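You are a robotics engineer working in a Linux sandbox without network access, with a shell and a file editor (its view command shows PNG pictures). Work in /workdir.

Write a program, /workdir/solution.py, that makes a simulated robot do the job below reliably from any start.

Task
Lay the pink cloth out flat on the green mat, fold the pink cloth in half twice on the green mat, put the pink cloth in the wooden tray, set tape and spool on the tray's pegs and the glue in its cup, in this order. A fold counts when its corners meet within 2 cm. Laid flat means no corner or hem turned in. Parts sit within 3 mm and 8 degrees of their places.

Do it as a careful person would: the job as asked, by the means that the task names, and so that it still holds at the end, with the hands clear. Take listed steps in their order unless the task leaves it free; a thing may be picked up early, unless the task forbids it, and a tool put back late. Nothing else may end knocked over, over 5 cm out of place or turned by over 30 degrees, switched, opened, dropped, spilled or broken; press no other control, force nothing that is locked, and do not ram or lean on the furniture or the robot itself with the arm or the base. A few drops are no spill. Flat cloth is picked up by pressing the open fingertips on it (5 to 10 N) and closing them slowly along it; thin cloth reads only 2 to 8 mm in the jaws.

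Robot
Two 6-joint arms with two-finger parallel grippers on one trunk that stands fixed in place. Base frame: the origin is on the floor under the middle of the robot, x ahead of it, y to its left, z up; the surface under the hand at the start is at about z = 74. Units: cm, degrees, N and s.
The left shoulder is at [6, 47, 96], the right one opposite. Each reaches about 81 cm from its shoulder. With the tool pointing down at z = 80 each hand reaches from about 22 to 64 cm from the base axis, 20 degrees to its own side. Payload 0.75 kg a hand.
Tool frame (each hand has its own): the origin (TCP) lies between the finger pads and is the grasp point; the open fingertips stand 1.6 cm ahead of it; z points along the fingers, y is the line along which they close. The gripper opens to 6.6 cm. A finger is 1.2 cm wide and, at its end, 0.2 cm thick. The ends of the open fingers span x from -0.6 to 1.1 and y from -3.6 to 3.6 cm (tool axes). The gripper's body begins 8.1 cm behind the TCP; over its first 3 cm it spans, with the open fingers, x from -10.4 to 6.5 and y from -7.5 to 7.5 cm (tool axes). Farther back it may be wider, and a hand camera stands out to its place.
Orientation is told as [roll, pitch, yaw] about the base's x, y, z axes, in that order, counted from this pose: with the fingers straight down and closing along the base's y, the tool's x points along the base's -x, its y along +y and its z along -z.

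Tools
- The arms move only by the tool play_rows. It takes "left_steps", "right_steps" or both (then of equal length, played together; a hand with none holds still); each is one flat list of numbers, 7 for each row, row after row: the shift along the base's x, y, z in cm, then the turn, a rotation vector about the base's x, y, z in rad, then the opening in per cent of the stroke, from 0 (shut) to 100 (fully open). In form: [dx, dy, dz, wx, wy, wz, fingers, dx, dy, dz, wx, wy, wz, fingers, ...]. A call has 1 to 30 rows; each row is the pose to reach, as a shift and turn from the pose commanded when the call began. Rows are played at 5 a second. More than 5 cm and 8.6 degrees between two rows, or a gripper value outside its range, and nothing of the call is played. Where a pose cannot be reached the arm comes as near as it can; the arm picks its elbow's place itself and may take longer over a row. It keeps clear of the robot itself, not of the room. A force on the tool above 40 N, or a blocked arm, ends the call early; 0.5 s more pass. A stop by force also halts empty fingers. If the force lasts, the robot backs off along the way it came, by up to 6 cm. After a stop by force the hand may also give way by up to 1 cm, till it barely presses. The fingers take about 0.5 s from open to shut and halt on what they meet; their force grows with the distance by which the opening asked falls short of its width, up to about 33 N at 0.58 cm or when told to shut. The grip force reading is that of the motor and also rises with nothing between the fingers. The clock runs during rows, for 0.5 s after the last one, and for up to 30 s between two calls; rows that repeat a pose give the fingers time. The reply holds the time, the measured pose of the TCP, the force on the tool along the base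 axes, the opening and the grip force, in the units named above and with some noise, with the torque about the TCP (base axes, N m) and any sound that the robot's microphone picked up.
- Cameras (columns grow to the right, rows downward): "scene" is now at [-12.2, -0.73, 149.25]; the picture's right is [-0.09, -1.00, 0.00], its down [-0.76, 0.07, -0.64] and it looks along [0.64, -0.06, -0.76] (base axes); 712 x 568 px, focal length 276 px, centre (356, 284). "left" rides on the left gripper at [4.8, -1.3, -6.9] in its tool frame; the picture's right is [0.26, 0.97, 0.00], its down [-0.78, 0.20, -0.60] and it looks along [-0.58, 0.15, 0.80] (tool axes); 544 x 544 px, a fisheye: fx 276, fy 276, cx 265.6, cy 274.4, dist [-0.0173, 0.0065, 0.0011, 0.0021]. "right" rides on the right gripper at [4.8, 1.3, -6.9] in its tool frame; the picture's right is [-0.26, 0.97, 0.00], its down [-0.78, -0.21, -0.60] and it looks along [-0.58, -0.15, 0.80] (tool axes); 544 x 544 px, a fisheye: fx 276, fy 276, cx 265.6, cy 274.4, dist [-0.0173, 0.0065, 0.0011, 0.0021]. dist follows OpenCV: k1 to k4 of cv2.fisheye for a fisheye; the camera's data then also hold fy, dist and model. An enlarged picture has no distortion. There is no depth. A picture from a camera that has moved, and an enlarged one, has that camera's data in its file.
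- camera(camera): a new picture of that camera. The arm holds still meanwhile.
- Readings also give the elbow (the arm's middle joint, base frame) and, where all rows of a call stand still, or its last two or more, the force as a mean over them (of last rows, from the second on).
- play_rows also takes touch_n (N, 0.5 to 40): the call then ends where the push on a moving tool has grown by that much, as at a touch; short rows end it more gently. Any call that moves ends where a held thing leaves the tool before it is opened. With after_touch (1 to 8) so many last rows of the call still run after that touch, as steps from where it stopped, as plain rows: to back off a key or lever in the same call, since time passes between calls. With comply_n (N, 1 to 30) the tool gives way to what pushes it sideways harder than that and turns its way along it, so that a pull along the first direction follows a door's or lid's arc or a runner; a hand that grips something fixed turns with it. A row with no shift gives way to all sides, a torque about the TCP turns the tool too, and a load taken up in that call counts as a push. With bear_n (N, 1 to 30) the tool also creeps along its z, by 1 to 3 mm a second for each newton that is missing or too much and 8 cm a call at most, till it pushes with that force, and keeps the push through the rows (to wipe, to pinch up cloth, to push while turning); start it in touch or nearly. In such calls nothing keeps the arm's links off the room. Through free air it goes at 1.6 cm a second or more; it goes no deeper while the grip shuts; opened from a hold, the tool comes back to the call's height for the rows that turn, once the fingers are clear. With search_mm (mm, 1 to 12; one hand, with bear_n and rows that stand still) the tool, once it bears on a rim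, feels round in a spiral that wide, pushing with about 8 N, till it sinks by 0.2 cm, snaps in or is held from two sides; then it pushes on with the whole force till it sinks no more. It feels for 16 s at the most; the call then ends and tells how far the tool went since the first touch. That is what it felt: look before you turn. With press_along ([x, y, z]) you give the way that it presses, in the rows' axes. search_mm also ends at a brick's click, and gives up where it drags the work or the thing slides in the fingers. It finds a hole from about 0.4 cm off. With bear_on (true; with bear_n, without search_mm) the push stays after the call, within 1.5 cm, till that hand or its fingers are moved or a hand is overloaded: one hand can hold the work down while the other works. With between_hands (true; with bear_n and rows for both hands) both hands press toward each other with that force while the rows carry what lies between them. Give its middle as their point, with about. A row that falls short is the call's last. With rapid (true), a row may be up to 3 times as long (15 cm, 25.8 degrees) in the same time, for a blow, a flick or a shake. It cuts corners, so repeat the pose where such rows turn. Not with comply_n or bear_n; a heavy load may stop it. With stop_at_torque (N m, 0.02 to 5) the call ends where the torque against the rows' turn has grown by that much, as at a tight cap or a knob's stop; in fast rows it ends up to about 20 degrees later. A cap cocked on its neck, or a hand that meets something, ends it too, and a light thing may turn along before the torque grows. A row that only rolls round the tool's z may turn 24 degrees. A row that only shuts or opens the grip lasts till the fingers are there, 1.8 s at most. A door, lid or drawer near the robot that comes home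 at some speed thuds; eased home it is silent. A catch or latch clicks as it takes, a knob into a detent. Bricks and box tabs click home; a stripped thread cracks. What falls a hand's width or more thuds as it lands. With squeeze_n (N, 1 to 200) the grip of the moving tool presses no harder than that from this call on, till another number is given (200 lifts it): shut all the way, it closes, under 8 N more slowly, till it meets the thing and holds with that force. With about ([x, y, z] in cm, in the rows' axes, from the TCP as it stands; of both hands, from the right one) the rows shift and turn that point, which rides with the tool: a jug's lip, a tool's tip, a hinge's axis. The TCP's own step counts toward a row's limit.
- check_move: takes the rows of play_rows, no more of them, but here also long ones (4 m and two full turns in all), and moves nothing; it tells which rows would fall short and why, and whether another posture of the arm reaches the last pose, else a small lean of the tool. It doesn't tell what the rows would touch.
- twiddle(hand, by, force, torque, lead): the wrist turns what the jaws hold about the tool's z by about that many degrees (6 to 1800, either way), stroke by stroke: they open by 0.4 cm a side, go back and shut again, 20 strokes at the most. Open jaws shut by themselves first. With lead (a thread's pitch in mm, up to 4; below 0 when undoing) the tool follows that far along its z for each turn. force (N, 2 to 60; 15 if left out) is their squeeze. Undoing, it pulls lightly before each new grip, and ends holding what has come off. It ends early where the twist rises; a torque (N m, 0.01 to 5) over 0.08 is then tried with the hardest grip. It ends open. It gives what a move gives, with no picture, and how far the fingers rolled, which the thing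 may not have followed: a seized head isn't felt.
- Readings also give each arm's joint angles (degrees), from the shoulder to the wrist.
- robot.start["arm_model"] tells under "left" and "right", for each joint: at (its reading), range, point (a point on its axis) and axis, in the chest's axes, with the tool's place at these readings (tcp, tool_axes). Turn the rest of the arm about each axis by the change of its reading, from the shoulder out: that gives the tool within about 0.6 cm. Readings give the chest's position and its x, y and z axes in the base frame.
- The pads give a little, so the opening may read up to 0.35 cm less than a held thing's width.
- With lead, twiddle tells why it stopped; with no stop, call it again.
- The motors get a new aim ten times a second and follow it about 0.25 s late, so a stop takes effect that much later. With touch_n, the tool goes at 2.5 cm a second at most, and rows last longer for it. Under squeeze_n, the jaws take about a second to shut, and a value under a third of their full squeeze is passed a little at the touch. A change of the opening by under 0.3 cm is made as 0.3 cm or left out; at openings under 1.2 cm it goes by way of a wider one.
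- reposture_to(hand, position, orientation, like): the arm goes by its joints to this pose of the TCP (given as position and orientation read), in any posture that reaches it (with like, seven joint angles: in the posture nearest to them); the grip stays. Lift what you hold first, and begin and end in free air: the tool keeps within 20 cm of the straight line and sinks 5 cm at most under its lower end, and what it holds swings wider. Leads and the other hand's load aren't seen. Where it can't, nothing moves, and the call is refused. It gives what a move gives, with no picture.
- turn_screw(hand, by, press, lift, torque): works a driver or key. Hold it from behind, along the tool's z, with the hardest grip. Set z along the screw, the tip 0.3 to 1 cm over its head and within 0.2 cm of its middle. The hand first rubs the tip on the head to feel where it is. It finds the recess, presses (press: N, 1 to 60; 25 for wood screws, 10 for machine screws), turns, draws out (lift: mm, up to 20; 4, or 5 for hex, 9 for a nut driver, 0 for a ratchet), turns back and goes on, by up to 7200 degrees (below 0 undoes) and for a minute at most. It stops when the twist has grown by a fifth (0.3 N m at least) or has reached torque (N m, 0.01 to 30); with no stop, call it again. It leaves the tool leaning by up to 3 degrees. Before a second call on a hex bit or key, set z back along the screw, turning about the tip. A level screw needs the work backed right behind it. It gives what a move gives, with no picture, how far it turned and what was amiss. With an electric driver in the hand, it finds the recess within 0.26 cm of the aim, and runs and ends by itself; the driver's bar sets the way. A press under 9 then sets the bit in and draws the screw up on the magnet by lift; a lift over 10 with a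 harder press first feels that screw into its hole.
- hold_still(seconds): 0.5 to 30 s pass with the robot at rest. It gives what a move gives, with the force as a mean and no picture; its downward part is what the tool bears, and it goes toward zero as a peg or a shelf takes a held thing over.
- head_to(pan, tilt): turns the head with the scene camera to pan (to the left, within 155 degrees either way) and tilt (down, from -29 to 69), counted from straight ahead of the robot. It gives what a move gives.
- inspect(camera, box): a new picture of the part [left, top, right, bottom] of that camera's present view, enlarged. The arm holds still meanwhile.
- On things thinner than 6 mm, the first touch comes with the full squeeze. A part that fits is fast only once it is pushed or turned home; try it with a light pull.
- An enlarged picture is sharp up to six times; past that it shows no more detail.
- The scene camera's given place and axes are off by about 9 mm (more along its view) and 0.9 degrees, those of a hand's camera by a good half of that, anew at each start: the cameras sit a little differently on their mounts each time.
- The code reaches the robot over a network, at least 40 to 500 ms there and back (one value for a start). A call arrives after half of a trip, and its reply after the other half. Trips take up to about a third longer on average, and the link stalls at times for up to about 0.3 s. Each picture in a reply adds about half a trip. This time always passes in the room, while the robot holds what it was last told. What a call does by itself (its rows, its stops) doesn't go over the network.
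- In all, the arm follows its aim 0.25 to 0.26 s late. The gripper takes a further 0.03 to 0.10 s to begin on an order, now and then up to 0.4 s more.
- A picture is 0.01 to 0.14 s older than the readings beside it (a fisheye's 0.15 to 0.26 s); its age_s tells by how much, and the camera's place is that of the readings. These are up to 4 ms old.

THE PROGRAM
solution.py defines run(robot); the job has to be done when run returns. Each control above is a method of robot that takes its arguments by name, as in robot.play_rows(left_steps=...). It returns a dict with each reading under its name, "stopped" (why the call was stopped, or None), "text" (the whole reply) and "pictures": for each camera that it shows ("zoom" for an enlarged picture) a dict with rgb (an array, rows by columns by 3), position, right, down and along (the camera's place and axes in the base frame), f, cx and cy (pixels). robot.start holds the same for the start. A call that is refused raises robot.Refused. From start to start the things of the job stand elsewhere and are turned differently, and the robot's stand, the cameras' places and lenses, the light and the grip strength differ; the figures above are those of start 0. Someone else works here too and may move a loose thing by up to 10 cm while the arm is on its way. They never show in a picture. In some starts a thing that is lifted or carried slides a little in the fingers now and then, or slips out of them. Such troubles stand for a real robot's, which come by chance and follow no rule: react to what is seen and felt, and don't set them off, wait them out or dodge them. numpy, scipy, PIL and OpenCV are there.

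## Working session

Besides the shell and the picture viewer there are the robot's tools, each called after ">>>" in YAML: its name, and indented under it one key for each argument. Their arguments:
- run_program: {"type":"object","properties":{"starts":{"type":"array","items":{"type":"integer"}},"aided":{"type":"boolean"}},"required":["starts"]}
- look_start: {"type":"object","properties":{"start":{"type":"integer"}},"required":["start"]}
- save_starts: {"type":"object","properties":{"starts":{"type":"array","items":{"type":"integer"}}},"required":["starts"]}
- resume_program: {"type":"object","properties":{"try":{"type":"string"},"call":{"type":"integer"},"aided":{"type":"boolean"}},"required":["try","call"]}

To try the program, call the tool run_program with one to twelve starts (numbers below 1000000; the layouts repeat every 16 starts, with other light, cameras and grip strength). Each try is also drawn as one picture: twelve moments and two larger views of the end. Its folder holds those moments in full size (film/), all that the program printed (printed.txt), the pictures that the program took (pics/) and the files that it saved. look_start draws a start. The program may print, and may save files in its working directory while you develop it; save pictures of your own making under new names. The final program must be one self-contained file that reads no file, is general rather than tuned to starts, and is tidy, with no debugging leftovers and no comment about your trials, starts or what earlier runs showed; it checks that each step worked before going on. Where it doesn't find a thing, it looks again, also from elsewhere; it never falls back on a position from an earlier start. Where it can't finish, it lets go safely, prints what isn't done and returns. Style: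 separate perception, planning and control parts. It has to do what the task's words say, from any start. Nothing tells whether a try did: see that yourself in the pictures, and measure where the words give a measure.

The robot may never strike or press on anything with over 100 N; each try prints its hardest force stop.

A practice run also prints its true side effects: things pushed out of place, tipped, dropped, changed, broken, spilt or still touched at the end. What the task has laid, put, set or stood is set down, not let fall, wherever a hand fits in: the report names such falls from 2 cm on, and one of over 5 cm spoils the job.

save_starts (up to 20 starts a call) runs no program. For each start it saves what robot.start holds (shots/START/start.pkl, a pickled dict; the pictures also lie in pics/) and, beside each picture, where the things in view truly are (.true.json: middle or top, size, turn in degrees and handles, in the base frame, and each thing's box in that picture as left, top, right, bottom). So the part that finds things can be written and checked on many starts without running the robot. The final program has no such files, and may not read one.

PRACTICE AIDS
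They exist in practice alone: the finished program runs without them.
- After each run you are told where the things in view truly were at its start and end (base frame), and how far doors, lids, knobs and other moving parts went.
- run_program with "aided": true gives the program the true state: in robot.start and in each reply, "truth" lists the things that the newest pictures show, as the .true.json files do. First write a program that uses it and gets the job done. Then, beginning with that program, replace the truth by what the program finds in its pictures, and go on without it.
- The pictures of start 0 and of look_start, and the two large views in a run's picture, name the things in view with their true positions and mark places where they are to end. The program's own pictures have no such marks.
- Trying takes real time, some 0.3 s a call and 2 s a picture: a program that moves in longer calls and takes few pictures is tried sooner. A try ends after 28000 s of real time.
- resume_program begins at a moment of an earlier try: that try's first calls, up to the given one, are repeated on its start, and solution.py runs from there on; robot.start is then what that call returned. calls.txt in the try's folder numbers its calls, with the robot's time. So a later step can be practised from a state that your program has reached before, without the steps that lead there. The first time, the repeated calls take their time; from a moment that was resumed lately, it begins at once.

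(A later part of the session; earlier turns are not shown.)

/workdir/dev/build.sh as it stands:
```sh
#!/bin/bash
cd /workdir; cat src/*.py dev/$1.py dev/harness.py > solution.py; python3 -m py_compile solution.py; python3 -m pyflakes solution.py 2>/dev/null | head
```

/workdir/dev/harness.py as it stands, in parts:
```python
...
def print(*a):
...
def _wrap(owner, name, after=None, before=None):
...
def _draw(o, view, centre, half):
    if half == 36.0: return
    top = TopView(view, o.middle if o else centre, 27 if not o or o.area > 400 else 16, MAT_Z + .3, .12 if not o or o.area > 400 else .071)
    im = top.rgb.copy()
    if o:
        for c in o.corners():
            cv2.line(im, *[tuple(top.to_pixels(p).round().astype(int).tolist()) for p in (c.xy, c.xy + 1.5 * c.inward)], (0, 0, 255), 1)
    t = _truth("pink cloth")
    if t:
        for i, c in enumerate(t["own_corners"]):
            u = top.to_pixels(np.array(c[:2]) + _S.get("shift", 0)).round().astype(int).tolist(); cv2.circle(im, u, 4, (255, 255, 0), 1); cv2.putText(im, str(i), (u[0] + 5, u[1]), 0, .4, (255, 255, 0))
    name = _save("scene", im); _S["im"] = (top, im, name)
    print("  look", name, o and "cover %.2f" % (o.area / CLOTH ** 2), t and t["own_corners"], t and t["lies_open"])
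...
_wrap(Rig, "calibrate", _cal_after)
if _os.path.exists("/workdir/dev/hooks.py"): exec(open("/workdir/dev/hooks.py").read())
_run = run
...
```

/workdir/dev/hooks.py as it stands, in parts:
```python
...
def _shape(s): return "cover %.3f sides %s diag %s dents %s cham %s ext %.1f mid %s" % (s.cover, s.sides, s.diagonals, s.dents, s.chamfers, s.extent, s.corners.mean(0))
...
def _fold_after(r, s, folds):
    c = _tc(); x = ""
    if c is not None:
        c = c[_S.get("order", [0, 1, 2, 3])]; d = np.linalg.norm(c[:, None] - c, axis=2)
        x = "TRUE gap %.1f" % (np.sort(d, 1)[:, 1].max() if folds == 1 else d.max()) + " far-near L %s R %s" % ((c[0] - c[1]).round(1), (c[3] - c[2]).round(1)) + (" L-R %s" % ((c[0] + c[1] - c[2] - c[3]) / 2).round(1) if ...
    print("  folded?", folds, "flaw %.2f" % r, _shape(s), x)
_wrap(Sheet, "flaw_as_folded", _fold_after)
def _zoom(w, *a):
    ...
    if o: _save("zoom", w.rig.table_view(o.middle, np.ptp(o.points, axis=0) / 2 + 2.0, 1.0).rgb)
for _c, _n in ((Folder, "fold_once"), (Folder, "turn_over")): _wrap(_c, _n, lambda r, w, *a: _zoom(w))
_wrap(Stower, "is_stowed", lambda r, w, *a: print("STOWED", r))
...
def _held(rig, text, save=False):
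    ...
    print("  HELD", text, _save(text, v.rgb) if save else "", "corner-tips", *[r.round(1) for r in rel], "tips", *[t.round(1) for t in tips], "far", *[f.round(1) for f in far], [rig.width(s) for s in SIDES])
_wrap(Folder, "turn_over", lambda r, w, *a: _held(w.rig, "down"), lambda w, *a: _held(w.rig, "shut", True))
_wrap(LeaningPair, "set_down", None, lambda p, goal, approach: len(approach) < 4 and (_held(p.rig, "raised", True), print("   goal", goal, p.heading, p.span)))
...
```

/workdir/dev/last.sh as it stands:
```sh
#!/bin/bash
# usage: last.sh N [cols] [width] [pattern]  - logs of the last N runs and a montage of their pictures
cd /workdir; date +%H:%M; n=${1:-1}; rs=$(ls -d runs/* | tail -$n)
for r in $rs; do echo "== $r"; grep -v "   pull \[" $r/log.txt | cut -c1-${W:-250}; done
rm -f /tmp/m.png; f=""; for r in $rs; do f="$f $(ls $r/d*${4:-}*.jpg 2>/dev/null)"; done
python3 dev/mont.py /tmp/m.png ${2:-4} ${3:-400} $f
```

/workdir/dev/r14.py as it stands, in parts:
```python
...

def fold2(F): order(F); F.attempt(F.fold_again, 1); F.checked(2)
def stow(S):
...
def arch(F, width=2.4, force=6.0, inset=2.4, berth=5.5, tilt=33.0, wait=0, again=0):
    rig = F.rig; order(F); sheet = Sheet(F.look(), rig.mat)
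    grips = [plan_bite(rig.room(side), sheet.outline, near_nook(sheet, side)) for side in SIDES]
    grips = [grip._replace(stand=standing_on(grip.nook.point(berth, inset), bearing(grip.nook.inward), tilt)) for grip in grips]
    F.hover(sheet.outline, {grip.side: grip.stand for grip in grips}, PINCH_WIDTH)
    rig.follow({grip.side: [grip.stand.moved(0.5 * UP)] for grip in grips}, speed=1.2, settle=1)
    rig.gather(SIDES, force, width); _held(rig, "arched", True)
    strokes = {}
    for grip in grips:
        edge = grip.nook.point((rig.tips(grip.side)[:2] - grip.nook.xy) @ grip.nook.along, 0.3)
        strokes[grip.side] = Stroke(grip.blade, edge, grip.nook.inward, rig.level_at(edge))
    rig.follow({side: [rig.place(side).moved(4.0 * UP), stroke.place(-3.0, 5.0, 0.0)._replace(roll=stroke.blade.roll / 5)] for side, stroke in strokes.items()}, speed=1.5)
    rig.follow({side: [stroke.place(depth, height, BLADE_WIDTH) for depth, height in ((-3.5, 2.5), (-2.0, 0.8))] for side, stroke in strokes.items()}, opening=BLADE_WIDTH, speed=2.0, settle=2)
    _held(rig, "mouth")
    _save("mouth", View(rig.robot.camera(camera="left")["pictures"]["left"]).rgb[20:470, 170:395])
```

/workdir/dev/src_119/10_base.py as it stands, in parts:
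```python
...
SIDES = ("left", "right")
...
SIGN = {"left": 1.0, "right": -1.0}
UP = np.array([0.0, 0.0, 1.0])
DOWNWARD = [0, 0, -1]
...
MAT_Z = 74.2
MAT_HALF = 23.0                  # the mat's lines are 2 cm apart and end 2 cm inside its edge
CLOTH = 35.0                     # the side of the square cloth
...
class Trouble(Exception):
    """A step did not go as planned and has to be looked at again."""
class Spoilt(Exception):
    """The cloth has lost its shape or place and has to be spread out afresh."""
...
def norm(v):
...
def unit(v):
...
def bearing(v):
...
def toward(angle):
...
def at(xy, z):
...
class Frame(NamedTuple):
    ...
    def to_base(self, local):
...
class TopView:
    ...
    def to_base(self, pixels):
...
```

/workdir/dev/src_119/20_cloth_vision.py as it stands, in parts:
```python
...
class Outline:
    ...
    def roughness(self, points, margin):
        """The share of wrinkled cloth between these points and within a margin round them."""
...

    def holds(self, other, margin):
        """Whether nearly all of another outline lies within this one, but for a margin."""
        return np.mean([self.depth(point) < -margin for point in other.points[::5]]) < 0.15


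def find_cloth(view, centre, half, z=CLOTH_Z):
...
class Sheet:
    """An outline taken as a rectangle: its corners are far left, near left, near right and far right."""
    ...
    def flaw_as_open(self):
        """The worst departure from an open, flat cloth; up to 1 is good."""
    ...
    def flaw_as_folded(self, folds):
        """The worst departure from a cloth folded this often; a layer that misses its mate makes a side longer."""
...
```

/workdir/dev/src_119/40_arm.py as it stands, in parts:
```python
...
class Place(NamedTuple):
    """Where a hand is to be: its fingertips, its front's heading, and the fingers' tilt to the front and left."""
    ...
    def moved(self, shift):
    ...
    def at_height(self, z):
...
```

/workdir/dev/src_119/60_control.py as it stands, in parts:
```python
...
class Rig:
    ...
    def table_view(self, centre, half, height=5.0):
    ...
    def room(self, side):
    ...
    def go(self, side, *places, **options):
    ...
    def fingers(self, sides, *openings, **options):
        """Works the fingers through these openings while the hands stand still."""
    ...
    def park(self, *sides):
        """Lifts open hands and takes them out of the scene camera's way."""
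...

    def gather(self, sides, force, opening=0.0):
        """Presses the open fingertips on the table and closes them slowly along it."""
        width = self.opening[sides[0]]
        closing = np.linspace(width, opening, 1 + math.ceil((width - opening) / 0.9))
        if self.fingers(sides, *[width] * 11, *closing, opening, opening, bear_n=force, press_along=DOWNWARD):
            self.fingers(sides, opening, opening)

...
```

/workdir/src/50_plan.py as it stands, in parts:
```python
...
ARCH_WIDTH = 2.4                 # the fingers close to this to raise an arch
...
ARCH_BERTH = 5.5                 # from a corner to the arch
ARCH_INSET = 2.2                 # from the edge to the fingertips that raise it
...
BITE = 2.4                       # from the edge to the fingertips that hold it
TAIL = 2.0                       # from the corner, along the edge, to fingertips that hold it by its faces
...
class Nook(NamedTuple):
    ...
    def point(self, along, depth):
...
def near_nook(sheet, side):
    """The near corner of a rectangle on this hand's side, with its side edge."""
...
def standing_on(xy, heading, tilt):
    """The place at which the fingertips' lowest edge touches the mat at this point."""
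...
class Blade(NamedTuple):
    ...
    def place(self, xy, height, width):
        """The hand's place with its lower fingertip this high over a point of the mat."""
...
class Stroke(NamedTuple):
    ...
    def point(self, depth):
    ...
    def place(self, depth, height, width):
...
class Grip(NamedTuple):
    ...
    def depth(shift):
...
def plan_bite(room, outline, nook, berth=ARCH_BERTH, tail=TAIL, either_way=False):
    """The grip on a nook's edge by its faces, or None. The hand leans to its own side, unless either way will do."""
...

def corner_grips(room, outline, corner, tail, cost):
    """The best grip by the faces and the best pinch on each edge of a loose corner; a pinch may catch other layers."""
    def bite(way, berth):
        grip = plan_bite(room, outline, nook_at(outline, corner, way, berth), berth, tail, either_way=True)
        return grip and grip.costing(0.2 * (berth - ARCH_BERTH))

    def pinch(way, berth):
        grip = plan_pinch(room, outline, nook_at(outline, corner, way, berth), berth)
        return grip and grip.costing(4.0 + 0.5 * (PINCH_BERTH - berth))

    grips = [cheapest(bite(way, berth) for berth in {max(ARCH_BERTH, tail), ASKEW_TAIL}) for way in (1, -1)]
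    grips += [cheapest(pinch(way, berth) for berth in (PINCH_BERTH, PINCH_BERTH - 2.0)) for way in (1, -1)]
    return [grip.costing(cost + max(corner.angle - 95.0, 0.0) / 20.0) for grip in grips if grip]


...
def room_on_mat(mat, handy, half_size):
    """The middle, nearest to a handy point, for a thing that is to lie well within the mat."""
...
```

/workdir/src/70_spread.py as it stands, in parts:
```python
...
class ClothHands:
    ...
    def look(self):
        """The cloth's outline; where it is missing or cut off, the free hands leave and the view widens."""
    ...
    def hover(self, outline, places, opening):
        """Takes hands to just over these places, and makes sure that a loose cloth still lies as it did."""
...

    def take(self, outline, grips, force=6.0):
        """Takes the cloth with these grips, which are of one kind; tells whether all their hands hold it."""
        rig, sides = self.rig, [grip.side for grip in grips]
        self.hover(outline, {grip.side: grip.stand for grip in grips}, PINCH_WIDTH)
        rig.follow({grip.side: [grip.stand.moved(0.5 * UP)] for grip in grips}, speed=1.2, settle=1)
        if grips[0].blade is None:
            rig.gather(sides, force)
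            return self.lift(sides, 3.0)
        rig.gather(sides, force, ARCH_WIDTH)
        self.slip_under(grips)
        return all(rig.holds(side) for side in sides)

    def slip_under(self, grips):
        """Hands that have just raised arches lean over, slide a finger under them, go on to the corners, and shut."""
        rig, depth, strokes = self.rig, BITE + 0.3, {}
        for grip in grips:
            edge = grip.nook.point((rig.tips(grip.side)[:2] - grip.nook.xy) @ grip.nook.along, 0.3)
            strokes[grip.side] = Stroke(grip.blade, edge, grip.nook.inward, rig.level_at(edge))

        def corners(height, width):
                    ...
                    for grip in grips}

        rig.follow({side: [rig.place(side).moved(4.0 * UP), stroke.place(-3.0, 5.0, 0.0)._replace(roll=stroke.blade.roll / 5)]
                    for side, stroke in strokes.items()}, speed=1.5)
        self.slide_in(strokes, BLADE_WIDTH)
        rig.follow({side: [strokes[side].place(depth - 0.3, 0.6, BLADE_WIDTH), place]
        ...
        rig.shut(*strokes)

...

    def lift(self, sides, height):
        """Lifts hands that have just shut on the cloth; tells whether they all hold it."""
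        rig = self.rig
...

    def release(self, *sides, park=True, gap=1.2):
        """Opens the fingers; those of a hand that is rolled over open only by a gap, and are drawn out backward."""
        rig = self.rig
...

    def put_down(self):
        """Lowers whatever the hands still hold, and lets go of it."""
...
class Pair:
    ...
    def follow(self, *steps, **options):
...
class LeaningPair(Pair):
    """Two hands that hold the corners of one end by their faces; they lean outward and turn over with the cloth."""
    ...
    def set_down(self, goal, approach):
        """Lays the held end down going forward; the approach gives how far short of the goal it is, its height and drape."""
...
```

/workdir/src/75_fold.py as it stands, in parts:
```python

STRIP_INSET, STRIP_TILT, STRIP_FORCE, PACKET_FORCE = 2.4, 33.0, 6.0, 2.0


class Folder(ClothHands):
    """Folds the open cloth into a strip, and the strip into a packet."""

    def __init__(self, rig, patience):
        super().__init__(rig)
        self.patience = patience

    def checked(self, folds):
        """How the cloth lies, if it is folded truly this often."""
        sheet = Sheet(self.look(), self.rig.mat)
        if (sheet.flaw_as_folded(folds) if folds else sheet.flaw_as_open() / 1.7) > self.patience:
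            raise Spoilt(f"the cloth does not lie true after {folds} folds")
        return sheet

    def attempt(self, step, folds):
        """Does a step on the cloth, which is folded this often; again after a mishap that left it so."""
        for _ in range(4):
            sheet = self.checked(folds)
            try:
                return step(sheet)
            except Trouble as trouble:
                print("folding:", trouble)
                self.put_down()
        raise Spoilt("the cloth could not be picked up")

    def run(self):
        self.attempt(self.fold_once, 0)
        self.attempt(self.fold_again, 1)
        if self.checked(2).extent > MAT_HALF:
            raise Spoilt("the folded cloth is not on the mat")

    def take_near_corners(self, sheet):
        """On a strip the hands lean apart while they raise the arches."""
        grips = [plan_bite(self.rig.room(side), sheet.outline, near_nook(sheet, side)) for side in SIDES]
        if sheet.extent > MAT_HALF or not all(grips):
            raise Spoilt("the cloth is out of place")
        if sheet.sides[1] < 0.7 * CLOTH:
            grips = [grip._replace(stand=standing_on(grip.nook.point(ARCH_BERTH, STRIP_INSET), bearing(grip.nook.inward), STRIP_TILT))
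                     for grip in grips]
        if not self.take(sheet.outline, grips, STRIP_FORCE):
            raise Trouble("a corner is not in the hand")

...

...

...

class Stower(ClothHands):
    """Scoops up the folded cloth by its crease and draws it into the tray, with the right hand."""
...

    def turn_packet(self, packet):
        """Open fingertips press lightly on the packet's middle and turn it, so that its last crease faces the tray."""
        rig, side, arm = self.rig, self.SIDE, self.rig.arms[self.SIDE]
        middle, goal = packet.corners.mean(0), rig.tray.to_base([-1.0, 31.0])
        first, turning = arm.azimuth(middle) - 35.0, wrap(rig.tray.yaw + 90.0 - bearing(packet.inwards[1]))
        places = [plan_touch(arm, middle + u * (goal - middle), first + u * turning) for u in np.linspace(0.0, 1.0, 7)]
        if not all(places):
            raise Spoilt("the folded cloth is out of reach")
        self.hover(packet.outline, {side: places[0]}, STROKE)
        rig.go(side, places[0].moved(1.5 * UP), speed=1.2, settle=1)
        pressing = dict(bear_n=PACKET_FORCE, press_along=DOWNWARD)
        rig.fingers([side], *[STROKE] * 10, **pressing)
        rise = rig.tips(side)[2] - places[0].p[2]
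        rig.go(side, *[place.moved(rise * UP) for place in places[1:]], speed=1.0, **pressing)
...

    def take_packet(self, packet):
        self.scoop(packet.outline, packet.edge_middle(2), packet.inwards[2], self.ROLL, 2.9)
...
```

View /tmp/m.png

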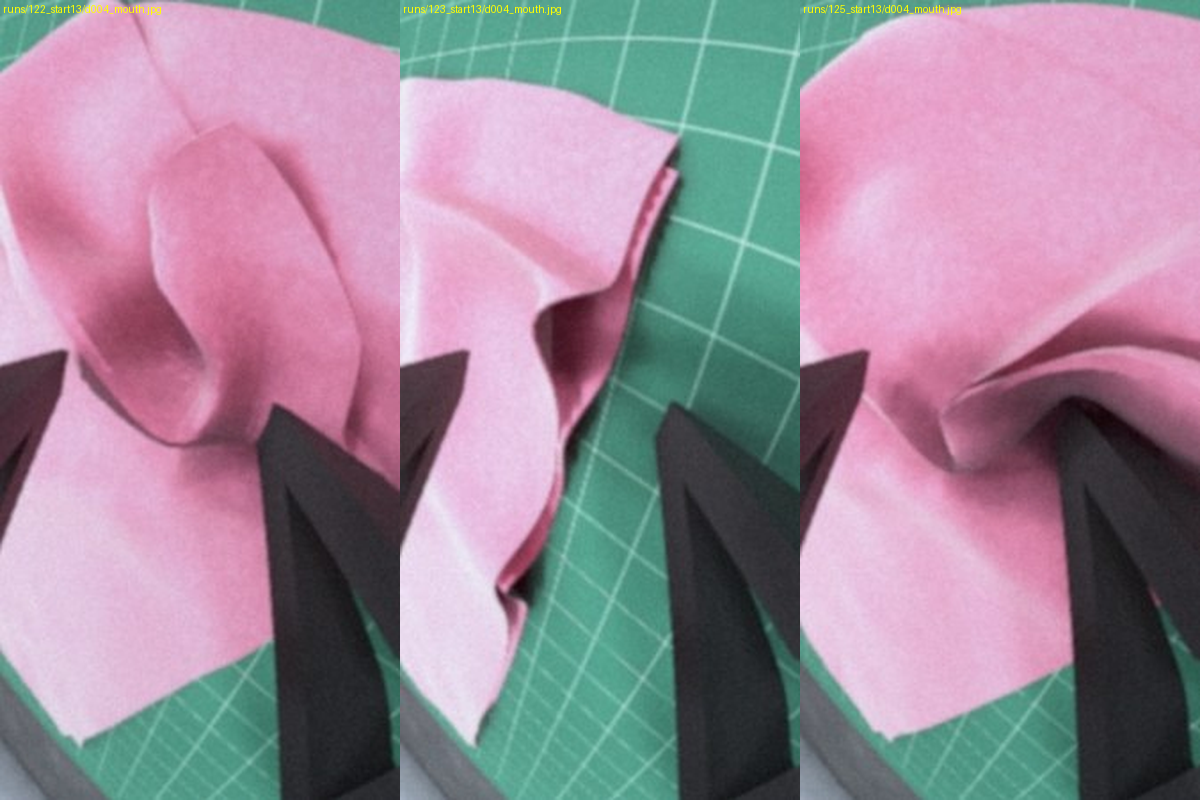

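```bash
cd /workdir
sed -i 's/    rig.gather(SIDES, force, width); _held(rig, "arched", True)/    rig.gather(SIDES, force, width); _held(rig, "arched", True)\n    if width < 2.0: rig.fingers(SIDES, 2.6)/' dev/r14.py
dev/build.sh r14; printf '119 arch(F, 2.4, 6.0, 1.0)\n119 arch(F, 1.4, 6.0, 1.0)\n119 arch(F, 1.4, 6.0, 2.0, 7.5)\n' > dev/queue
```

```text
(no output)
```

>>> resume_program:
  try: "119_start13"
  call: 140
  aided: true

```text
start 13: the program ran to its end; ended at 345 s after 12 calls; force stops 0; side effects: none; picture: runs/126_start13/film.png
truly, at the start (base frame, cm): pink cloth middle [45.5, 39.6, 76.3], its own corners [[35.1, 45.5, 74.1], [41.1, 36.2, 74.1], [40.8, 34.7, 74.1], [56.1, 44.1, 74.1]], 24% lying open; green mat top [44.0, -5.0, 74.2], turned -90.0 degrees; wooden tray top [51.0, -42.0, 74.5], turned -90.0 degrees; narrow green tape roll middle [23.8, -33.1, 74.8], turned -180.0 degrees; copper wire spool middle [25.6, -44.1, 76.0], turned -165.0 degrees; small white glue bottle middle [26.5, -59.4, 78.7], turned 53.0 degrees; wooden tray middle [46.5, -42.0, 75.7], turned -90.0 degrees
truly, at the end (base frame, cm): pink cloth middle [45.9, -3.2, 74.4], its own corners [[64.2, 3.0, 74.3], [32.1, 6.5, 74.7], [31.5, 6.7, 74.7], [62.8, 3.8, 74.4]], 48% lying open; green mat top [44.0, -5.0, 74.2], turned -90.0 degrees; wooden tray top [50.9, -42.2, 74.5], turned -90.0 degrees; narrow green tape roll middle [23.8, -33.1, 74.8], turned -180.0 degrees; copper wire spool middle [25.6, -44.1, 76.0], turned -165.0 degrees; small white glue bottle middle [26.5, -59.4, 78.7], turned 53.0 degrees; wooden tray middle [46.4, -42.2, 75.7], turned -90.0 degrees
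```

>>> resume_program:
  try: "119_start13"
  call: 140
  aided: true

```text
start 13: the program ran to its end; ended at 344 s after 13 calls; force stops 0; side effects: none; picture: runs/127_start13/film.png
truly, at the start (base frame, cm): pink cloth middle [45.5, 39.6, 76.3], its own corners [[35.1, 45.5, 74.1], [41.1, 36.2, 74.1], [40.8, 34.7, 74.1], [56.1, 44.1, 74.1]], 24% lying open; green mat top [44.0, -5.0, 74.2], turned -90.0 degrees; wooden tray top [51.0, -42.0, 74.5], turned -90.0 degrees; narrow green tape roll middle [23.8, -33.1, 74.8], turned -180.0 degrees; copper wire spool middle [25.6, -44.1, 76.0], turned -165.0 degrees; small white glue bottle middle [26.5, -59.4, 78.7], turned 53.0 degrees; wooden tray middle [46.5, -42.0, 75.7], turned -90.0 degrees
truly, at the end (base frame, cm): pink cloth middle [46.1, -3.3, 74.5], its own corners [[64.4, 2.8, 74.3], [32.2, 6.4, 74.4], [31.4, 6.5, 74.3], [63.0, 3.7, 74.4]], 48% lying open; green mat top [44.0, -5.0, 74.2], turned -90.0 degrees; wooden tray top [50.9, -42.2, 74.5], turned -90.0 degrees; narrow green tape roll middle [23.8, -33.1, 74.8], turned -180.0 degrees; copper wire spool middle [25.6, -44.1, 76.0], turned -165.0 degrees; small white glue bottle middle [26.5, -59.4, 78.7], turned 53.0 degrees; wooden tray middle [46.4, -42.2, 75.7], turned -90.0 degrees
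```

>>> resume_program:
  try: "119_start13"
  call: 140
  aided: true

```text
start 13: the program ran to its end; ended at 349 s after 13 calls; force stops 0; side effects: none; picture: runs/128_start13/film.png
truly, at the start (base frame, cm): pink cloth middle [45.5, 39.6, 76.3], its own corners [[35.1, 45.5, 74.1], [41.1, 36.2, 74.1], [40.8, 34.7, 74.1], [56.1, 44.1, 74.1]], 24% lying open; green mat top [44.0, -5.0, 74.2], turned -90.0 degrees; wooden tray top [51.0, -42.0, 74.5], turned -90.0 degrees; narrow green tape roll middle [23.8, -33.1, 74.8], turned -180.0 degrees; copper wire spool middle [25.6, -44.1, 76.0], turned -165.0 degrees; small white glue bottle middle [26.5, -59.4, 78.7], turned 53.0 degrees; wooden tray middle [46.5, -42.0, 75.7], turned -90.0 degrees
truly, at the end (base frame, cm): pink cloth middle [45.7, -3.2, 74.5], its own corners [[63.7, 3.1, 74.3], [31.8, 6.5, 74.8], [31.3, 6.2, 74.8], [62.7, 3.8, 74.4]], 46% lying open; green mat top [44.0, -5.0, 74.2], turned -90.0 degrees; wooden tray top [50.9, -42.2, 74.5], turned -90.0 degrees; narrow green tape roll middle [23.8, -33.1, 74.8], turned -180.0 degrees; copper wire spool middle [25.6, -44.1, 76.0], turned -165.0 degrees; small white glue bottle middle [26.5, -59.4, 78.7], turned 53.0 degrees; wooden tray middle [46.4, -42.2, 75.7], turned -90.0 degrees
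```

```bash
cd /workdir; W=270 dev/last.sh 3 4 400 mouth | grep -v look; python3 dev/mont.py /tmp/m2.png 3 600 runs/12[678]*/d*arched*
```

```text
05:37
== runs/126_start13
[1 322s] 119 arch(F, 2.4, 6.0, 1.0) 05:33:54
[8 337s]   HELD arched d003_arched.jpg corner-tips [-2.6  2.2 -0.5] [-3.   2.5 -0.4] tips [35.8  3.9  0.5] [35.  -8.8  0.3] far [64.6  3.1  0. ] [63.4  3.9  0.1] [2.5, 2.38]
[11 344s]   HELD mouth  corner-tips [-4.9  0.3 -1.6] [-5.5  0.5 -1.6] tips [37.3  6.3  2. ] [ 36.5 -11.    2. ] far [64.6  3.1  0. ] [63.2  3.9  0.1] [4.2, 4.19]
[12 344s] 05:34:39
[12 344s] real time 46
== runs/127_start13
[1 322s] 119 arch(F, 1.4, 6.0, 1.0) 05:35:06
[8 335s]   HELD arched d003_arched.jpg corner-tips [-2.   2.  -0.5] [-2.4  2.4 -0.4] tips [35.7  4.   0.5] [34.9 -8.8  0.3] far [64.8  2.9  0. ] [63.4  3.8  0.1] [1.44, 1.29]
[12 343s]   HELD mouth  corner-tips [-4.7  0.3 -1.9] [-5.5  0.4 -2. ] tips [37.2  6.2  2. ] [ 36.3 -11.1   2. ] far [64.8  2.9  0. ] [63.4  3.8  0.1] [4.24, 4.19]
[13 343s] 05:35:47
[13 343s] real time 41
== runs/128_start13
[1 322s] 119 arch(F, 1.4, 6.0, 2.0, 7.5) 05:36:12
[8 335s]   HELD arched d003_arched.jpg corner-tips [-4.   3.3  0.4] [-4.7  3.1  0.4] tips [37.6  2.9  0.5] [37.  -7.9  0.3] far [64.   3.2  0. ] [63.   3.9  0.1] [1.36, 1.27]
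[12 348s]   HELD mouth  corner-tips [-7.1  0.6 -1.6] [-7.6  0.3 -1.6] tips [39.2  6.   2.1] [ 38.2 -11.1   2. ] far [64.1  3.2  0. ] [63.1  3.9  0.1] [4.16, 4.24]
[13 348s] 05:37:00
[13 348s] real time 49
```

View /tmp/m.png

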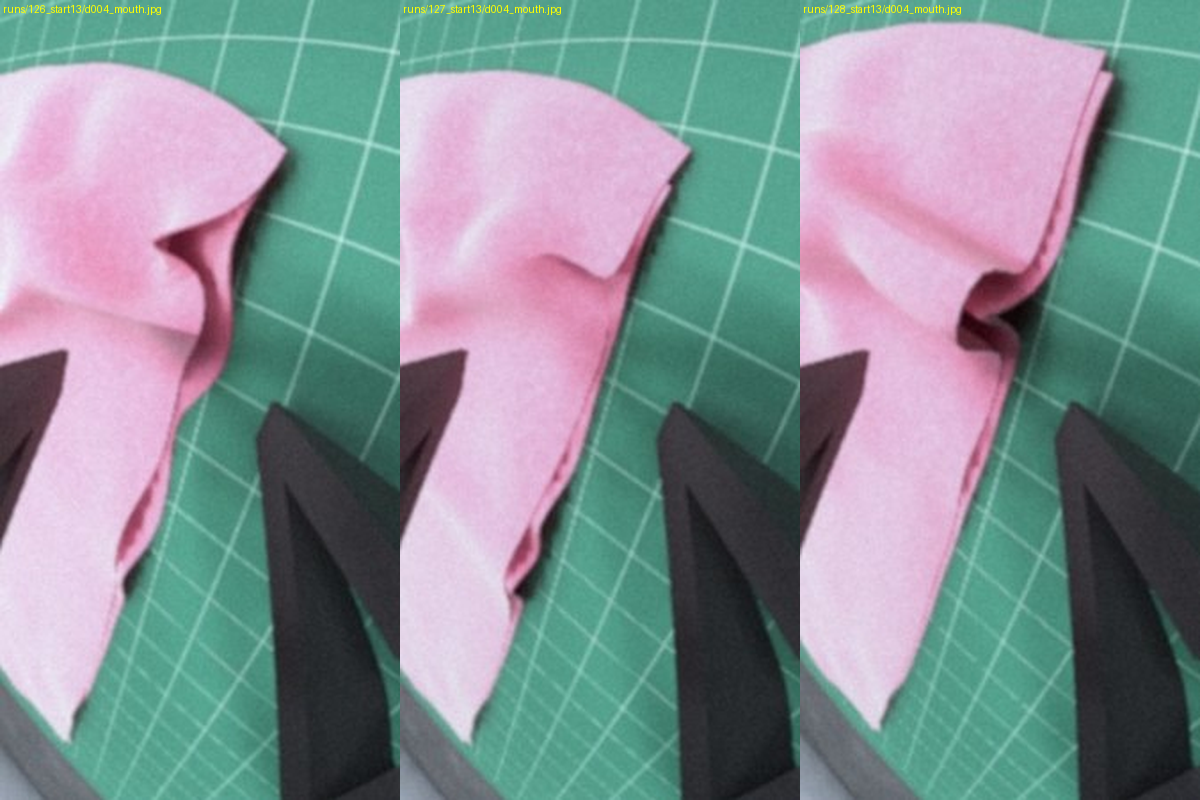

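```bash
cd /workdir
python3 - <<'E'
def sub(f, a, b, n=1):
    s = open(f).read(); assert s.count(a) >= 1, (f, a); open(f, "w").write(s.replace(a, b, n))
S="src/70_spread.py"
sub(S, '''    def take(self, outline, grips, force=6.0):''', '''    def take(self, outline, grips, arch_width=ARCH_WIDTH):''')
sub(S, '''            rig.gather(sides, force)
''', '''            rig.gather(sides, 0.0)
''')
sub(S, '''        rig.gather(sides, force, ARCH_WIDTH)
''', '''        rig.gather(sides, arch_width)
        rig.fingers(sides, arch_width + 0.6)
''')
sub(S, '''    def lift(self, sides, height):''', '''    def slide_round(self, outline, places):
        """Shut fingertips press lightly on the cloth and slide it; places tells where they are from 0 to 1 of the way."""
        rig, pressing = self.rig, dict(bear_n=2.0, press_along=DOWNWARD)
        self.hover(outline, places(0.0), 0.0)
        rig.follow({side: [place.moved(1.1 * UP)] for side, place in places(0.0).items()}, speed=1.2, settle=1)
        rig.fingers(SIDES, *[0.0] * 9, **pressing)
        steps = [places(u) for u in np.linspace(0.0, 1.0, 7)[1:]]
        rig.follow({side: [step[side].at_height(rig.tips(side)[2]) for step in steps] for side in SIDES}, speed=1.3, **pressing)
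        rig.park(*SIDES)

    def lift(self, sides, height):''')
sub("src/60_control.py", '''    def gather(self, sides, force, opening=0.0):''', '''    def gather(self, sides, opening):''')
sub("src/60_control.py", "bear_n=force, press_along=DOWNWARD):", "bear_n=6.0, press_along=DOWNWARD):")
V="src/20_cloth_vision.py"
sub(V, '''    def holds(self, other, margin):''', '''    def overhang(self, xy, back, outward):
        """How far a held corner stands out from the fingertips at this point, backward and outward; None if unseen."""
        behind, beside = ((self.points - xy) @ np.array([back, outward]).T).T
        hem = (behind > 0.0) & (behind < 7.0) & (np.abs(beside + 0.2) < 0.7)
        corner = (behind > 0.0) & (behind < 7.0) & (np.abs(beside) < 4.5)
        return np.array([behind[hem].max(), beside[corner].max()]) if hem.any() else None

    def holds(self, other, margin):''')
F="src/75_fold.py"
s = open(F).read()
a = s.index("STRIP_INSET, STRIP_TILT"); b = s.index("class Stower")
s = s[:a] + '''class Folder(ClothHands):
    """Folds the open cloth into a strip, and the strip into a packet."""
    STRIP_BERTHS = (7.5, 5.8, 8.6, 6.6)      # where the arch is raised, try by try: not every spot lifts both layers

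    def __init__(self, rig, patience):
        super().__init__(rig)
        self.patience = patience

    def checked(self, folds):
        """How the cloth lies, if it is folded truly this often."""
        sheet = Sheet(self.look(), self.rig.mat)
        if (sheet.flaw_as_folded(folds) if folds else sheet.flaw_as_open() / 1.7) > self.patience:
            raise Spoilt(f"the cloth does not lie true after {folds} folds")
        if sheet.extent > MAT_HALF:
            raise Spoilt("the cloth is not on the mat")
        return sheet

    def attempt(self, step, folds):
        """Does a step on the cloth, which is folded this often; again after a mishap that left it so."""
        for tries in range(4):
            sheet = self.checked(folds)
            try:
                return step(sheet, tries)
            except Trouble as trouble:
                print("folding:", trouble)
                self.put_down()
        raise Spoilt("the cloth could not be picked up")

    def run(self):
        self.attempt(self.fold_once, 0)
        self.attempt(self.fold_again, 1)
        self.checked(2)

    def near_grips(self, sheet, berth):
        grips = [plan_bite(self.rig.room(side), sheet.outline, near_nook(sheet, side), berth) for side in SIDES]
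        if not all(grips):
            raise Spoilt("the cloth is out of place")
        return grips

    def fold_once(self, sheet, tries):
        if not self.take(sheet.outline, self.near_grips(sheet, ARCH_BERTH + 1.2 * (tries % 2))):
            raise Trouble("a corner is not in the hand")
        self.turn_over(sheet, self.overhangs(sheet), 0.5)

    def fold_again(self, strip, tries):
        """Turns the strip lengthwise, takes its near end, and turns that over onto the far end."""
        goal = room_on_mat(self.rig.mat, (46.5, -3.0), (CLOTH / 2, CLOTH / 4))
        if norm(strip.corners.mean(0) - goal) > 2.5 or strip.sides[0] < strip.sides[1]:
            self.turn_strip(strip, goal)
            strip = self.checked(1)
        berth = self.STRIP_BERTHS[tries]
        if not self.take(strip.outline, [leaning_apart(grip, berth) for grip in self.near_grips(strip, berth)], 1.8):
            raise Trouble("a corner is not in the hand")
        overhangs = self.overhangs(strip)
        self.check_layers(near_nook(strip, "left"), overhangs[0][0])
        self.turn_over(strip, overhangs, 0.8)

    def turn_strip(self, strip, goal):
        """Slides the strip to the goal, its crease to the right."""
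        middle, k = strip.corners.mean(0), int(strip.sides[0] > strip.sides[1])
        way = bearing(strip.middles[k] - strip.middles[k + 2]) % 360.0

        def places(u):
            now = way + u * (180.0 + self.rig.mat.yaw - way)
            return {side: Place(at(middle + u * (goal - middle) + SIGN[side] * (11.0 + 0.3 * u) * toward(now), MAT_Z),
                                now - (260.0 if side == "left" else 90.0)) for side in SIDES}

        self.slide_round(strip.outline, places)

    def overhangs(self, sheet):
        """For each hand that has just taken a near corner, how far that stands out backward and outward."""
        rig, middle = self.rig, sheet.corners.mean(0)
        view, overhangs = rig.table_view(sheet.middles[1], (8.0, sheet.sides[1] / 2 + 5.0)), []
        for side in SIDES:
            nook, tips = near_nook(sheet, side), rig.tips(side)
            outline = find_cloth(view, middle, 30.0, tips[2])
            seen = outline.overhang(tips[:2], -nook.along, -nook.inward) if outline else None
            overhangs.append(np.array([TAIL, BITE - 0.5]) if seen is None else np.clip(seen, 0.5, (4.5, 3.2)))
        return overhangs

    def check_layers(self, nook, tail):
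        """Lifts the left hand's corner a little, to see that no layer stays behind."""
        rig, start = self.rig, self.rig.place("left")
        rig.go("left", start.moved(at(2.0 * nook.along + 1.2 * nook.inward, 5.0)), speed=1.5, settle=1)
        if self.look().depth(start.p[:2] - 0.7 * tail * nook.along) > -2.2:
            rig.go("left", start.moved(at(-0.5 * nook.inward, 0.0)), speed=1.5, settle=1)
            raise Trouble("a layer is not in the hand")

    def turn_over(self, sheet, overhangs, left_weight):
        """Lifts the near end, which draws the cloth straight, sees where the far end then lies, and lays it on that.

        The weight tells how much the left corner counts where both cannot be met.
        """
        rig = self.rig
        pair = LeaningPair(rig, toward(rig.mat.yaw))
        pair.span = min(sheet.sides[1], CLOTH) - overhangs[0][1] - overhangs[1][1] - 0.2

        def far_end(sheet):
            """The bar's middle and heading with the held corners on the far ones."""
            across = unit(sheet.corners[0] - sheet.corners[3])
            left, right = (sheet.corners[k] - tail * toward(bearing(across) - 90.0) - SIGN[side] * 0.87 * bite * across
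                           for side, k, (tail, bite) in zip(SIDES, (0, 3), overhangs))
            half = unit(left - right) * pair.span / 2
            return left_weight * (left - half) + (1.0 - left_weight) * (right + half), bearing(half) - 90.0

        goal, heading = far_end(sheet)
        raised = goal - (CLOTH - 3.0) * toward(heading)
        pair.follow(pair.places(pair.middle, 5.0, 15.0), pair.places((pair.middle + raised) / 2, 9.5, 40.0, heading),
                    pair.places(raised, 15.0, 70.0, heading), speed=1.7, settle=2)
        goal, pair.heading = far_end(Sheet(self.look(), rig.mat))
        pair.set_down(goal, ((13.0, 13.0, 100.0), (7.0, 9.5, 125.0)))
        self.release(*SIDES)


''' + s[b:]
a = s.index("    def turn_packet"); b = s.index("    def take_packet")
s = s[:a] + '''    def turn_packet(self, packet):
        """Slides the packet toward the tray, so that its last crease faces that."""
        middle, goal = packet.corners.mean(0), self.rig.tray.to_base([-2.5, 32.0])
        way = bearing(packet.corners[0] - packet.corners[2])

        def places(u):
            now = way + u * (self.rig.tray.yaw + 135.0 - way)
            return {side: Place(at(middle + u * (goal - middle) + SIGN[side] * (8.0 + 0.3 * u) * toward(now), MAT_Z),
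                                now - 90.0, 0.0, -SIGN[side] * 20.0) for side in SIDES}

        self.slide_round(packet.outline, places)

''' + s[b:]
open(F, "w").write(s)
P="src/50_plan.py"
sub(P, '''def corner_grips(''', '''def leaning_apart(grip, berth):
    """The grip for a narrow strip, where the hands must lean apart; that makes the fingertips creep inward."""
    return grip._replace(stand=standing_on(grip.nook.point(berth, ARCH_INSET - 0.6), bearing(grip.nook.inward), 33.0))


def corner_grips(''')
sub(S, "def release(self, *sides, park=True, gap=1.2):", "def release(self, *sides, park=True, gap=1.4):")
H="dev/hooks.py"
sub(H, '''_wrap(Folder, "turn_over", lambda r, w, *a: _held(w.rig, "down"), lambda w, *a: _held(w.rig, "shut", True))''', '''_wrap(Folder, "overhangs", lambda r, w, *a: (print("  overhangs", r), _held(w.rig, "shut", True)))
_wrap(LeaningPair, "set_down", lambda r, p, goal, approach: len(approach) < 4 and (_held(p.rig, "down"), _zoom(p)))
_wrap(Outline, "depth", lambda r, o, xy: __import__("sys")._getframe(2).f_code.co_name == "check_layers" and print("  layers depth", r))''')
sub(H, '''for _c, _n in ((Folder, "fold_once"), (Folder, "turn_over")): _wrap''', '''for _c, _n in ((Folder, "turn_over"),): _wrap''')
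sub(H, '''print("  folded?", folds, "flaw %.2f" % r, _shape(s), x)''', '''print("  folded?", folds, "flaw %.2f rough %.2f" % (r, s.outline.roughness(s.corners + 2.5 * np.array([unit(s.corners.mean(0) - c) for c in s.corners]), 0.1)), _shape(s), x)''')
E
sed -i 's/    if half == 36.0: return/    if half in (36.0, 30.0): return/' dev/harness.py
grep -n "fold_once\|fold_again\|take_packet" dev/t7.py dev/brief.py; sed -i 's/def fold2(F): order(F); F.attempt(F.fold_again, 1); F.checked(2)/def fold2(F): order(F); F.attempt(F.fold_again, 1); F.checked(2)/' dev/r14.py; tail -25 dev/t7.py
```

```text
dev/t7.py:25:    attempt(f.fold_once,sheet)
dev/t7.py:29:    attempt(f.fold_again,strip)
dev/t7.py:31:    s=Stower(rig); attempt(s.take_packet,p)
dev/brief.py:17:            n=x.split()[1]; out.append((f"\n  [{c} {t}s] " if n in('find_diagonal','lay_from_end','fold_once','take_packet','run') else '')+{'find_diagonal':'HEAP','lay_from_end':'END','take_open_corners':'arch','take_crease_end':'crease','turn_over':'flip','turn_strip':'rot','run':'PARTS'}.get(n,n))
    def attempt(f,*a):
        t=time.time(); m.t=0
        try: r=f(*a); print(f.__name__,'ok',round(m.t), '%.1fs'%(time.time()-t), m.worst); m.worst={}; return r
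        except (Trouble,Spoilt) as t: print(f.__name__,'TROUBLE',t)
        except Exception: traceback.print_exc()
    rooms=lambda: {s:rig.room(s) for s in SIDES}
    for c in ((47,-2),(45,-10),(42,5),(50,8)):
      for ang in (0,20,40,-20,-40):
        m.poly=(np.array(square((0,0)))@turn('z',ang)[:2,:2].T+c).tolist(); o=sp.look(); g=end_grips(rooms(),o); print(c,ang,g and [G(x) for x in g])
    m.poly=square(sp.goal); o=sp.look()
    attempt(sp.lay_from_end,o,end_grips(rooms(),o))
    far=[plan_bite(rig.room(s),o,Nook(sheet.corners[k],np.array([-1.,0]),sheet.inwards[j])) for s,k,j in (('left',0,0),('right',3,2))]; print([G(x) for x in far])
    if all(far): attempt(sp.lay_from_end,o,far)
    m.poly=[[66,13],[47,12],[30,-11],[52,-8]]
    attempt(sp.find_diagonal,sp.look()); sp.clean=sp.clean or ["left"]; attempt(sp.find_end); sp.put_down()
    m.poly=square(sp.goal)
    f=Folder(rig,1.0)
    attempt(f.fold_once,sheet)
    m.poly=square((45.5,-5.5),8.75,17.5); strip=Sheet(f.look(),rig.mat); print(strip.flaw_as_folded(1))
    attempt(f.turn_strip,strip,np.array([46.5,-3]))
    m.poly=square((46.5,-3),17.5,8.75); strip=Sheet(f.look(),rig.mat); print(strip.flaw_as_folded(1))
    attempt(f.fold_again,strip)
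    m.poly=square((45,-3),8.75); p=Sheet(f.look(),rig.mat); print(p.flaw_as_folded(2))
    s=Stower(rig); attempt(s.take_packet,p)
    attempt(s.draw_into,rig.tray); attempt(s.fetch,p.outline,rig.tray)
```

```bash
cd /workdir
python3 - <<'E'
def sub(f, a, b, n=1):
    s = open(f).read(); assert s.count(a) >= 1, (f, a); open(f, "w").write(s.replace(a, b, n))
S="src/70_spread.py"
sub(S, "        rig.fingers(sides, arch_width + 0.6)\n", "")
sub(S, "for side, stroke in strokes.items()}, speed=1.5)\n        self.slide_in", "for side, stroke in strokes.items()}, speed=1.5, opening=ARCH_WIDTH)\n        self.slide_in")
sub("dev/t7.py", "attempt(f.fold_once,sheet)", "attempt(f.fold_once,sheet,0)")
sub("dev/t7.py", "    attempt(f.fold_again,strip)", "    attempt(f.fold_again,strip,0); f.check_layers=lambda *a: None; attempt(f.fold_again,strip,2)")
sub("dev/t7.py", "attempt(s.take_packet,p)", "attempt(s.turn_packet,p); attempt(s.take_packet,p)")
E
python3 dev/t7.py 2>&1 | tail -14 | cut -c1-300; dev/build.sh r14;  printf '119 fold2(F); stow(S)\n119 fold2(F); stow(S)\n' > dev/queue
```

```text
lay_from_end ok 50 0.5s {}
find_diagonal TROUBLE the cloth has slipped out
find_end TROUBLE the cloth has slipped out
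fold_once ok 45 1.0s {('left', np.float64(30.0), np.float64(10.0), np.float64(75.0)): (0.0, array([ -41.,   46.,  109., -101.,   33.,   52.]))}
0.6963303849931108
turn_strip ok 19 0.3s {}
0.9015388392791301
fold_again TROUBLE a layer is not in the hand
fold_again TROUBLE the cloth is out of place
0.8867972309574021
turn_packet ok 19 0.2s {('right', np.float64(30.0), np.float64(-10.0), np.float64(80.0)): (0.0, array([ 43.,  41., 110., 101.,  31., -50.])), ('left', np.float64(30.0), np.float64(5.0), np.float64(75.0)): (0.0, array([ -49.,   46.,  104., -102.,   28.,   45.])), ('right', np.float64(30.0), np.float6
take_packet ok 12 0.1s {}
draw_into ok 14 0.2s {}
fetch ok 10 0.1s {}
```

>>> resume_program:
  try: "119_start13"
  call: 140
  aided: true

```text
start 13: the program ran to its end; ended at 437 s after 62 calls; force stops 0; side effects: none; picture: runs/129_start13/film.png
truly, at the start (base frame, cm): pink cloth middle [45.5, 39.6, 76.3], its own corners [[35.1, 45.5, 74.1], [41.1, 36.2, 74.1], [40.8, 34.7, 74.1], [56.1, 44.1, 74.1]], 24% lying open; green mat top [44.0, -5.0, 74.2], turned -90.0 degrees; wooden tray top [51.0, -42.0, 74.5], turned -90.0 degrees; narrow green tape roll middle [23.8, -33.1, 74.8], turned -180.0 degrees; copper wire spool middle [25.6, -44.1, 76.0], turned -165.0 degrees; small white glue bottle middle [26.5, -59.4, 78.7], turned 53.0 degrees; wooden tray middle [46.5, -42.0, 75.7], turned -90.0 degrees
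truly, at the end (base frame, cm): pink cloth middle [40.0, -6.9, 74.8], its own corners [[49.0, 2.5, 74.3], [50.5, -7.4, 76.5], [50.9, -7.7, 74.3], [47.5, 3.1, 74.4]], 30% lying open; green mat top [44.0, -5.0, 74.2], turned -90.0 degrees; wooden tray top [50.9, -42.2, 74.5], turned -90.0 degrees; narrow green tape roll middle [23.8, -33.1, 74.8], turned -180.0 degrees; copper wire spool middle [25.6, -44.1, 76.0], turned -165.0 degrees; small white glue bottle middle [26.5, -59.4, 78.7], turned 53.0 degrees; wooden tray middle [46.4, -42.2, 75.7], turned -90.0 degrees
EXC              ~~~~~~~~~^^^
  File "solution.py", line 1793, in checked
    raise Spoilt(f"the cloth does not lie true after {folds} folds")
<run_path>.Spoilt: the cloth does not lie true after 2 folds
```

>>> resume_program:
  try: "119_start8"
  call: 125
  aided: true

```text
start 8: the program ran to its end; ended at 331 s after 24 calls; force stops 0; side effects: none; picture: runs/130_start8/film.png
truly, at the start (base frame, cm): pink cloth middle [53.9, 31.2, 76.5], its own corners [[45.2, 40.0, 74.8], [48.9, 30.3, 75.6], [44.3, 20.4, 75.1], [58.6, 35.4, 75.2]], 24% lying open; green mat top [49.0, -10.0, 74.2], turned -90.0 degrees; wooden tray top [56.0, -47.0, 74.5], turned -90.0 degrees; narrow green tape roll middle [29.6, -40.5, 74.8], turned 172.0 degrees; copper wire spool middle [29.0, -49.8, 76.0], turned -179.0 degrees; small white glue bottle middle [30.4, -55.7, 78.7], turned -61.0 degrees; wooden tray middle [51.5, -47.0, 75.7], turned -90.0 degrees
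truly, at the end (base frame, cm): pink cloth middle [42.8, -1.9, 74.4], its own corners [[60.9, 4.8, 74.3], [26.5, 7.5, 74.9], [26.2, 7.7, 75.1], [60.2, 5.3, 74.3]], 50% lying open; green mat top [49.0, -10.0, 74.2], turned -90.0 degrees; wooden tray top [55.9, -47.2, 74.5], turned -90.0 degrees; narrow green tape roll middle [29.6, -40.5, 74.8], turned 172.0 degrees; copper wire spool middle [29.0, -49.8, 76.0], turned -179.0 degrees; small white glue bottle middle [30.4, -55.7, 78.7], turned -61.0 degrees; wooden tray middle [51.4, -47.2, 75.7], turned -90.0 degrees
EXC n.py", line 1801, in attempt
    sheet = self.checked(folds)
  File "solution.py", line 1795, in checked
    raise Spoilt("the cloth is not on the mat")
<run_path>.Spoilt: the cloth is not on the mat
```

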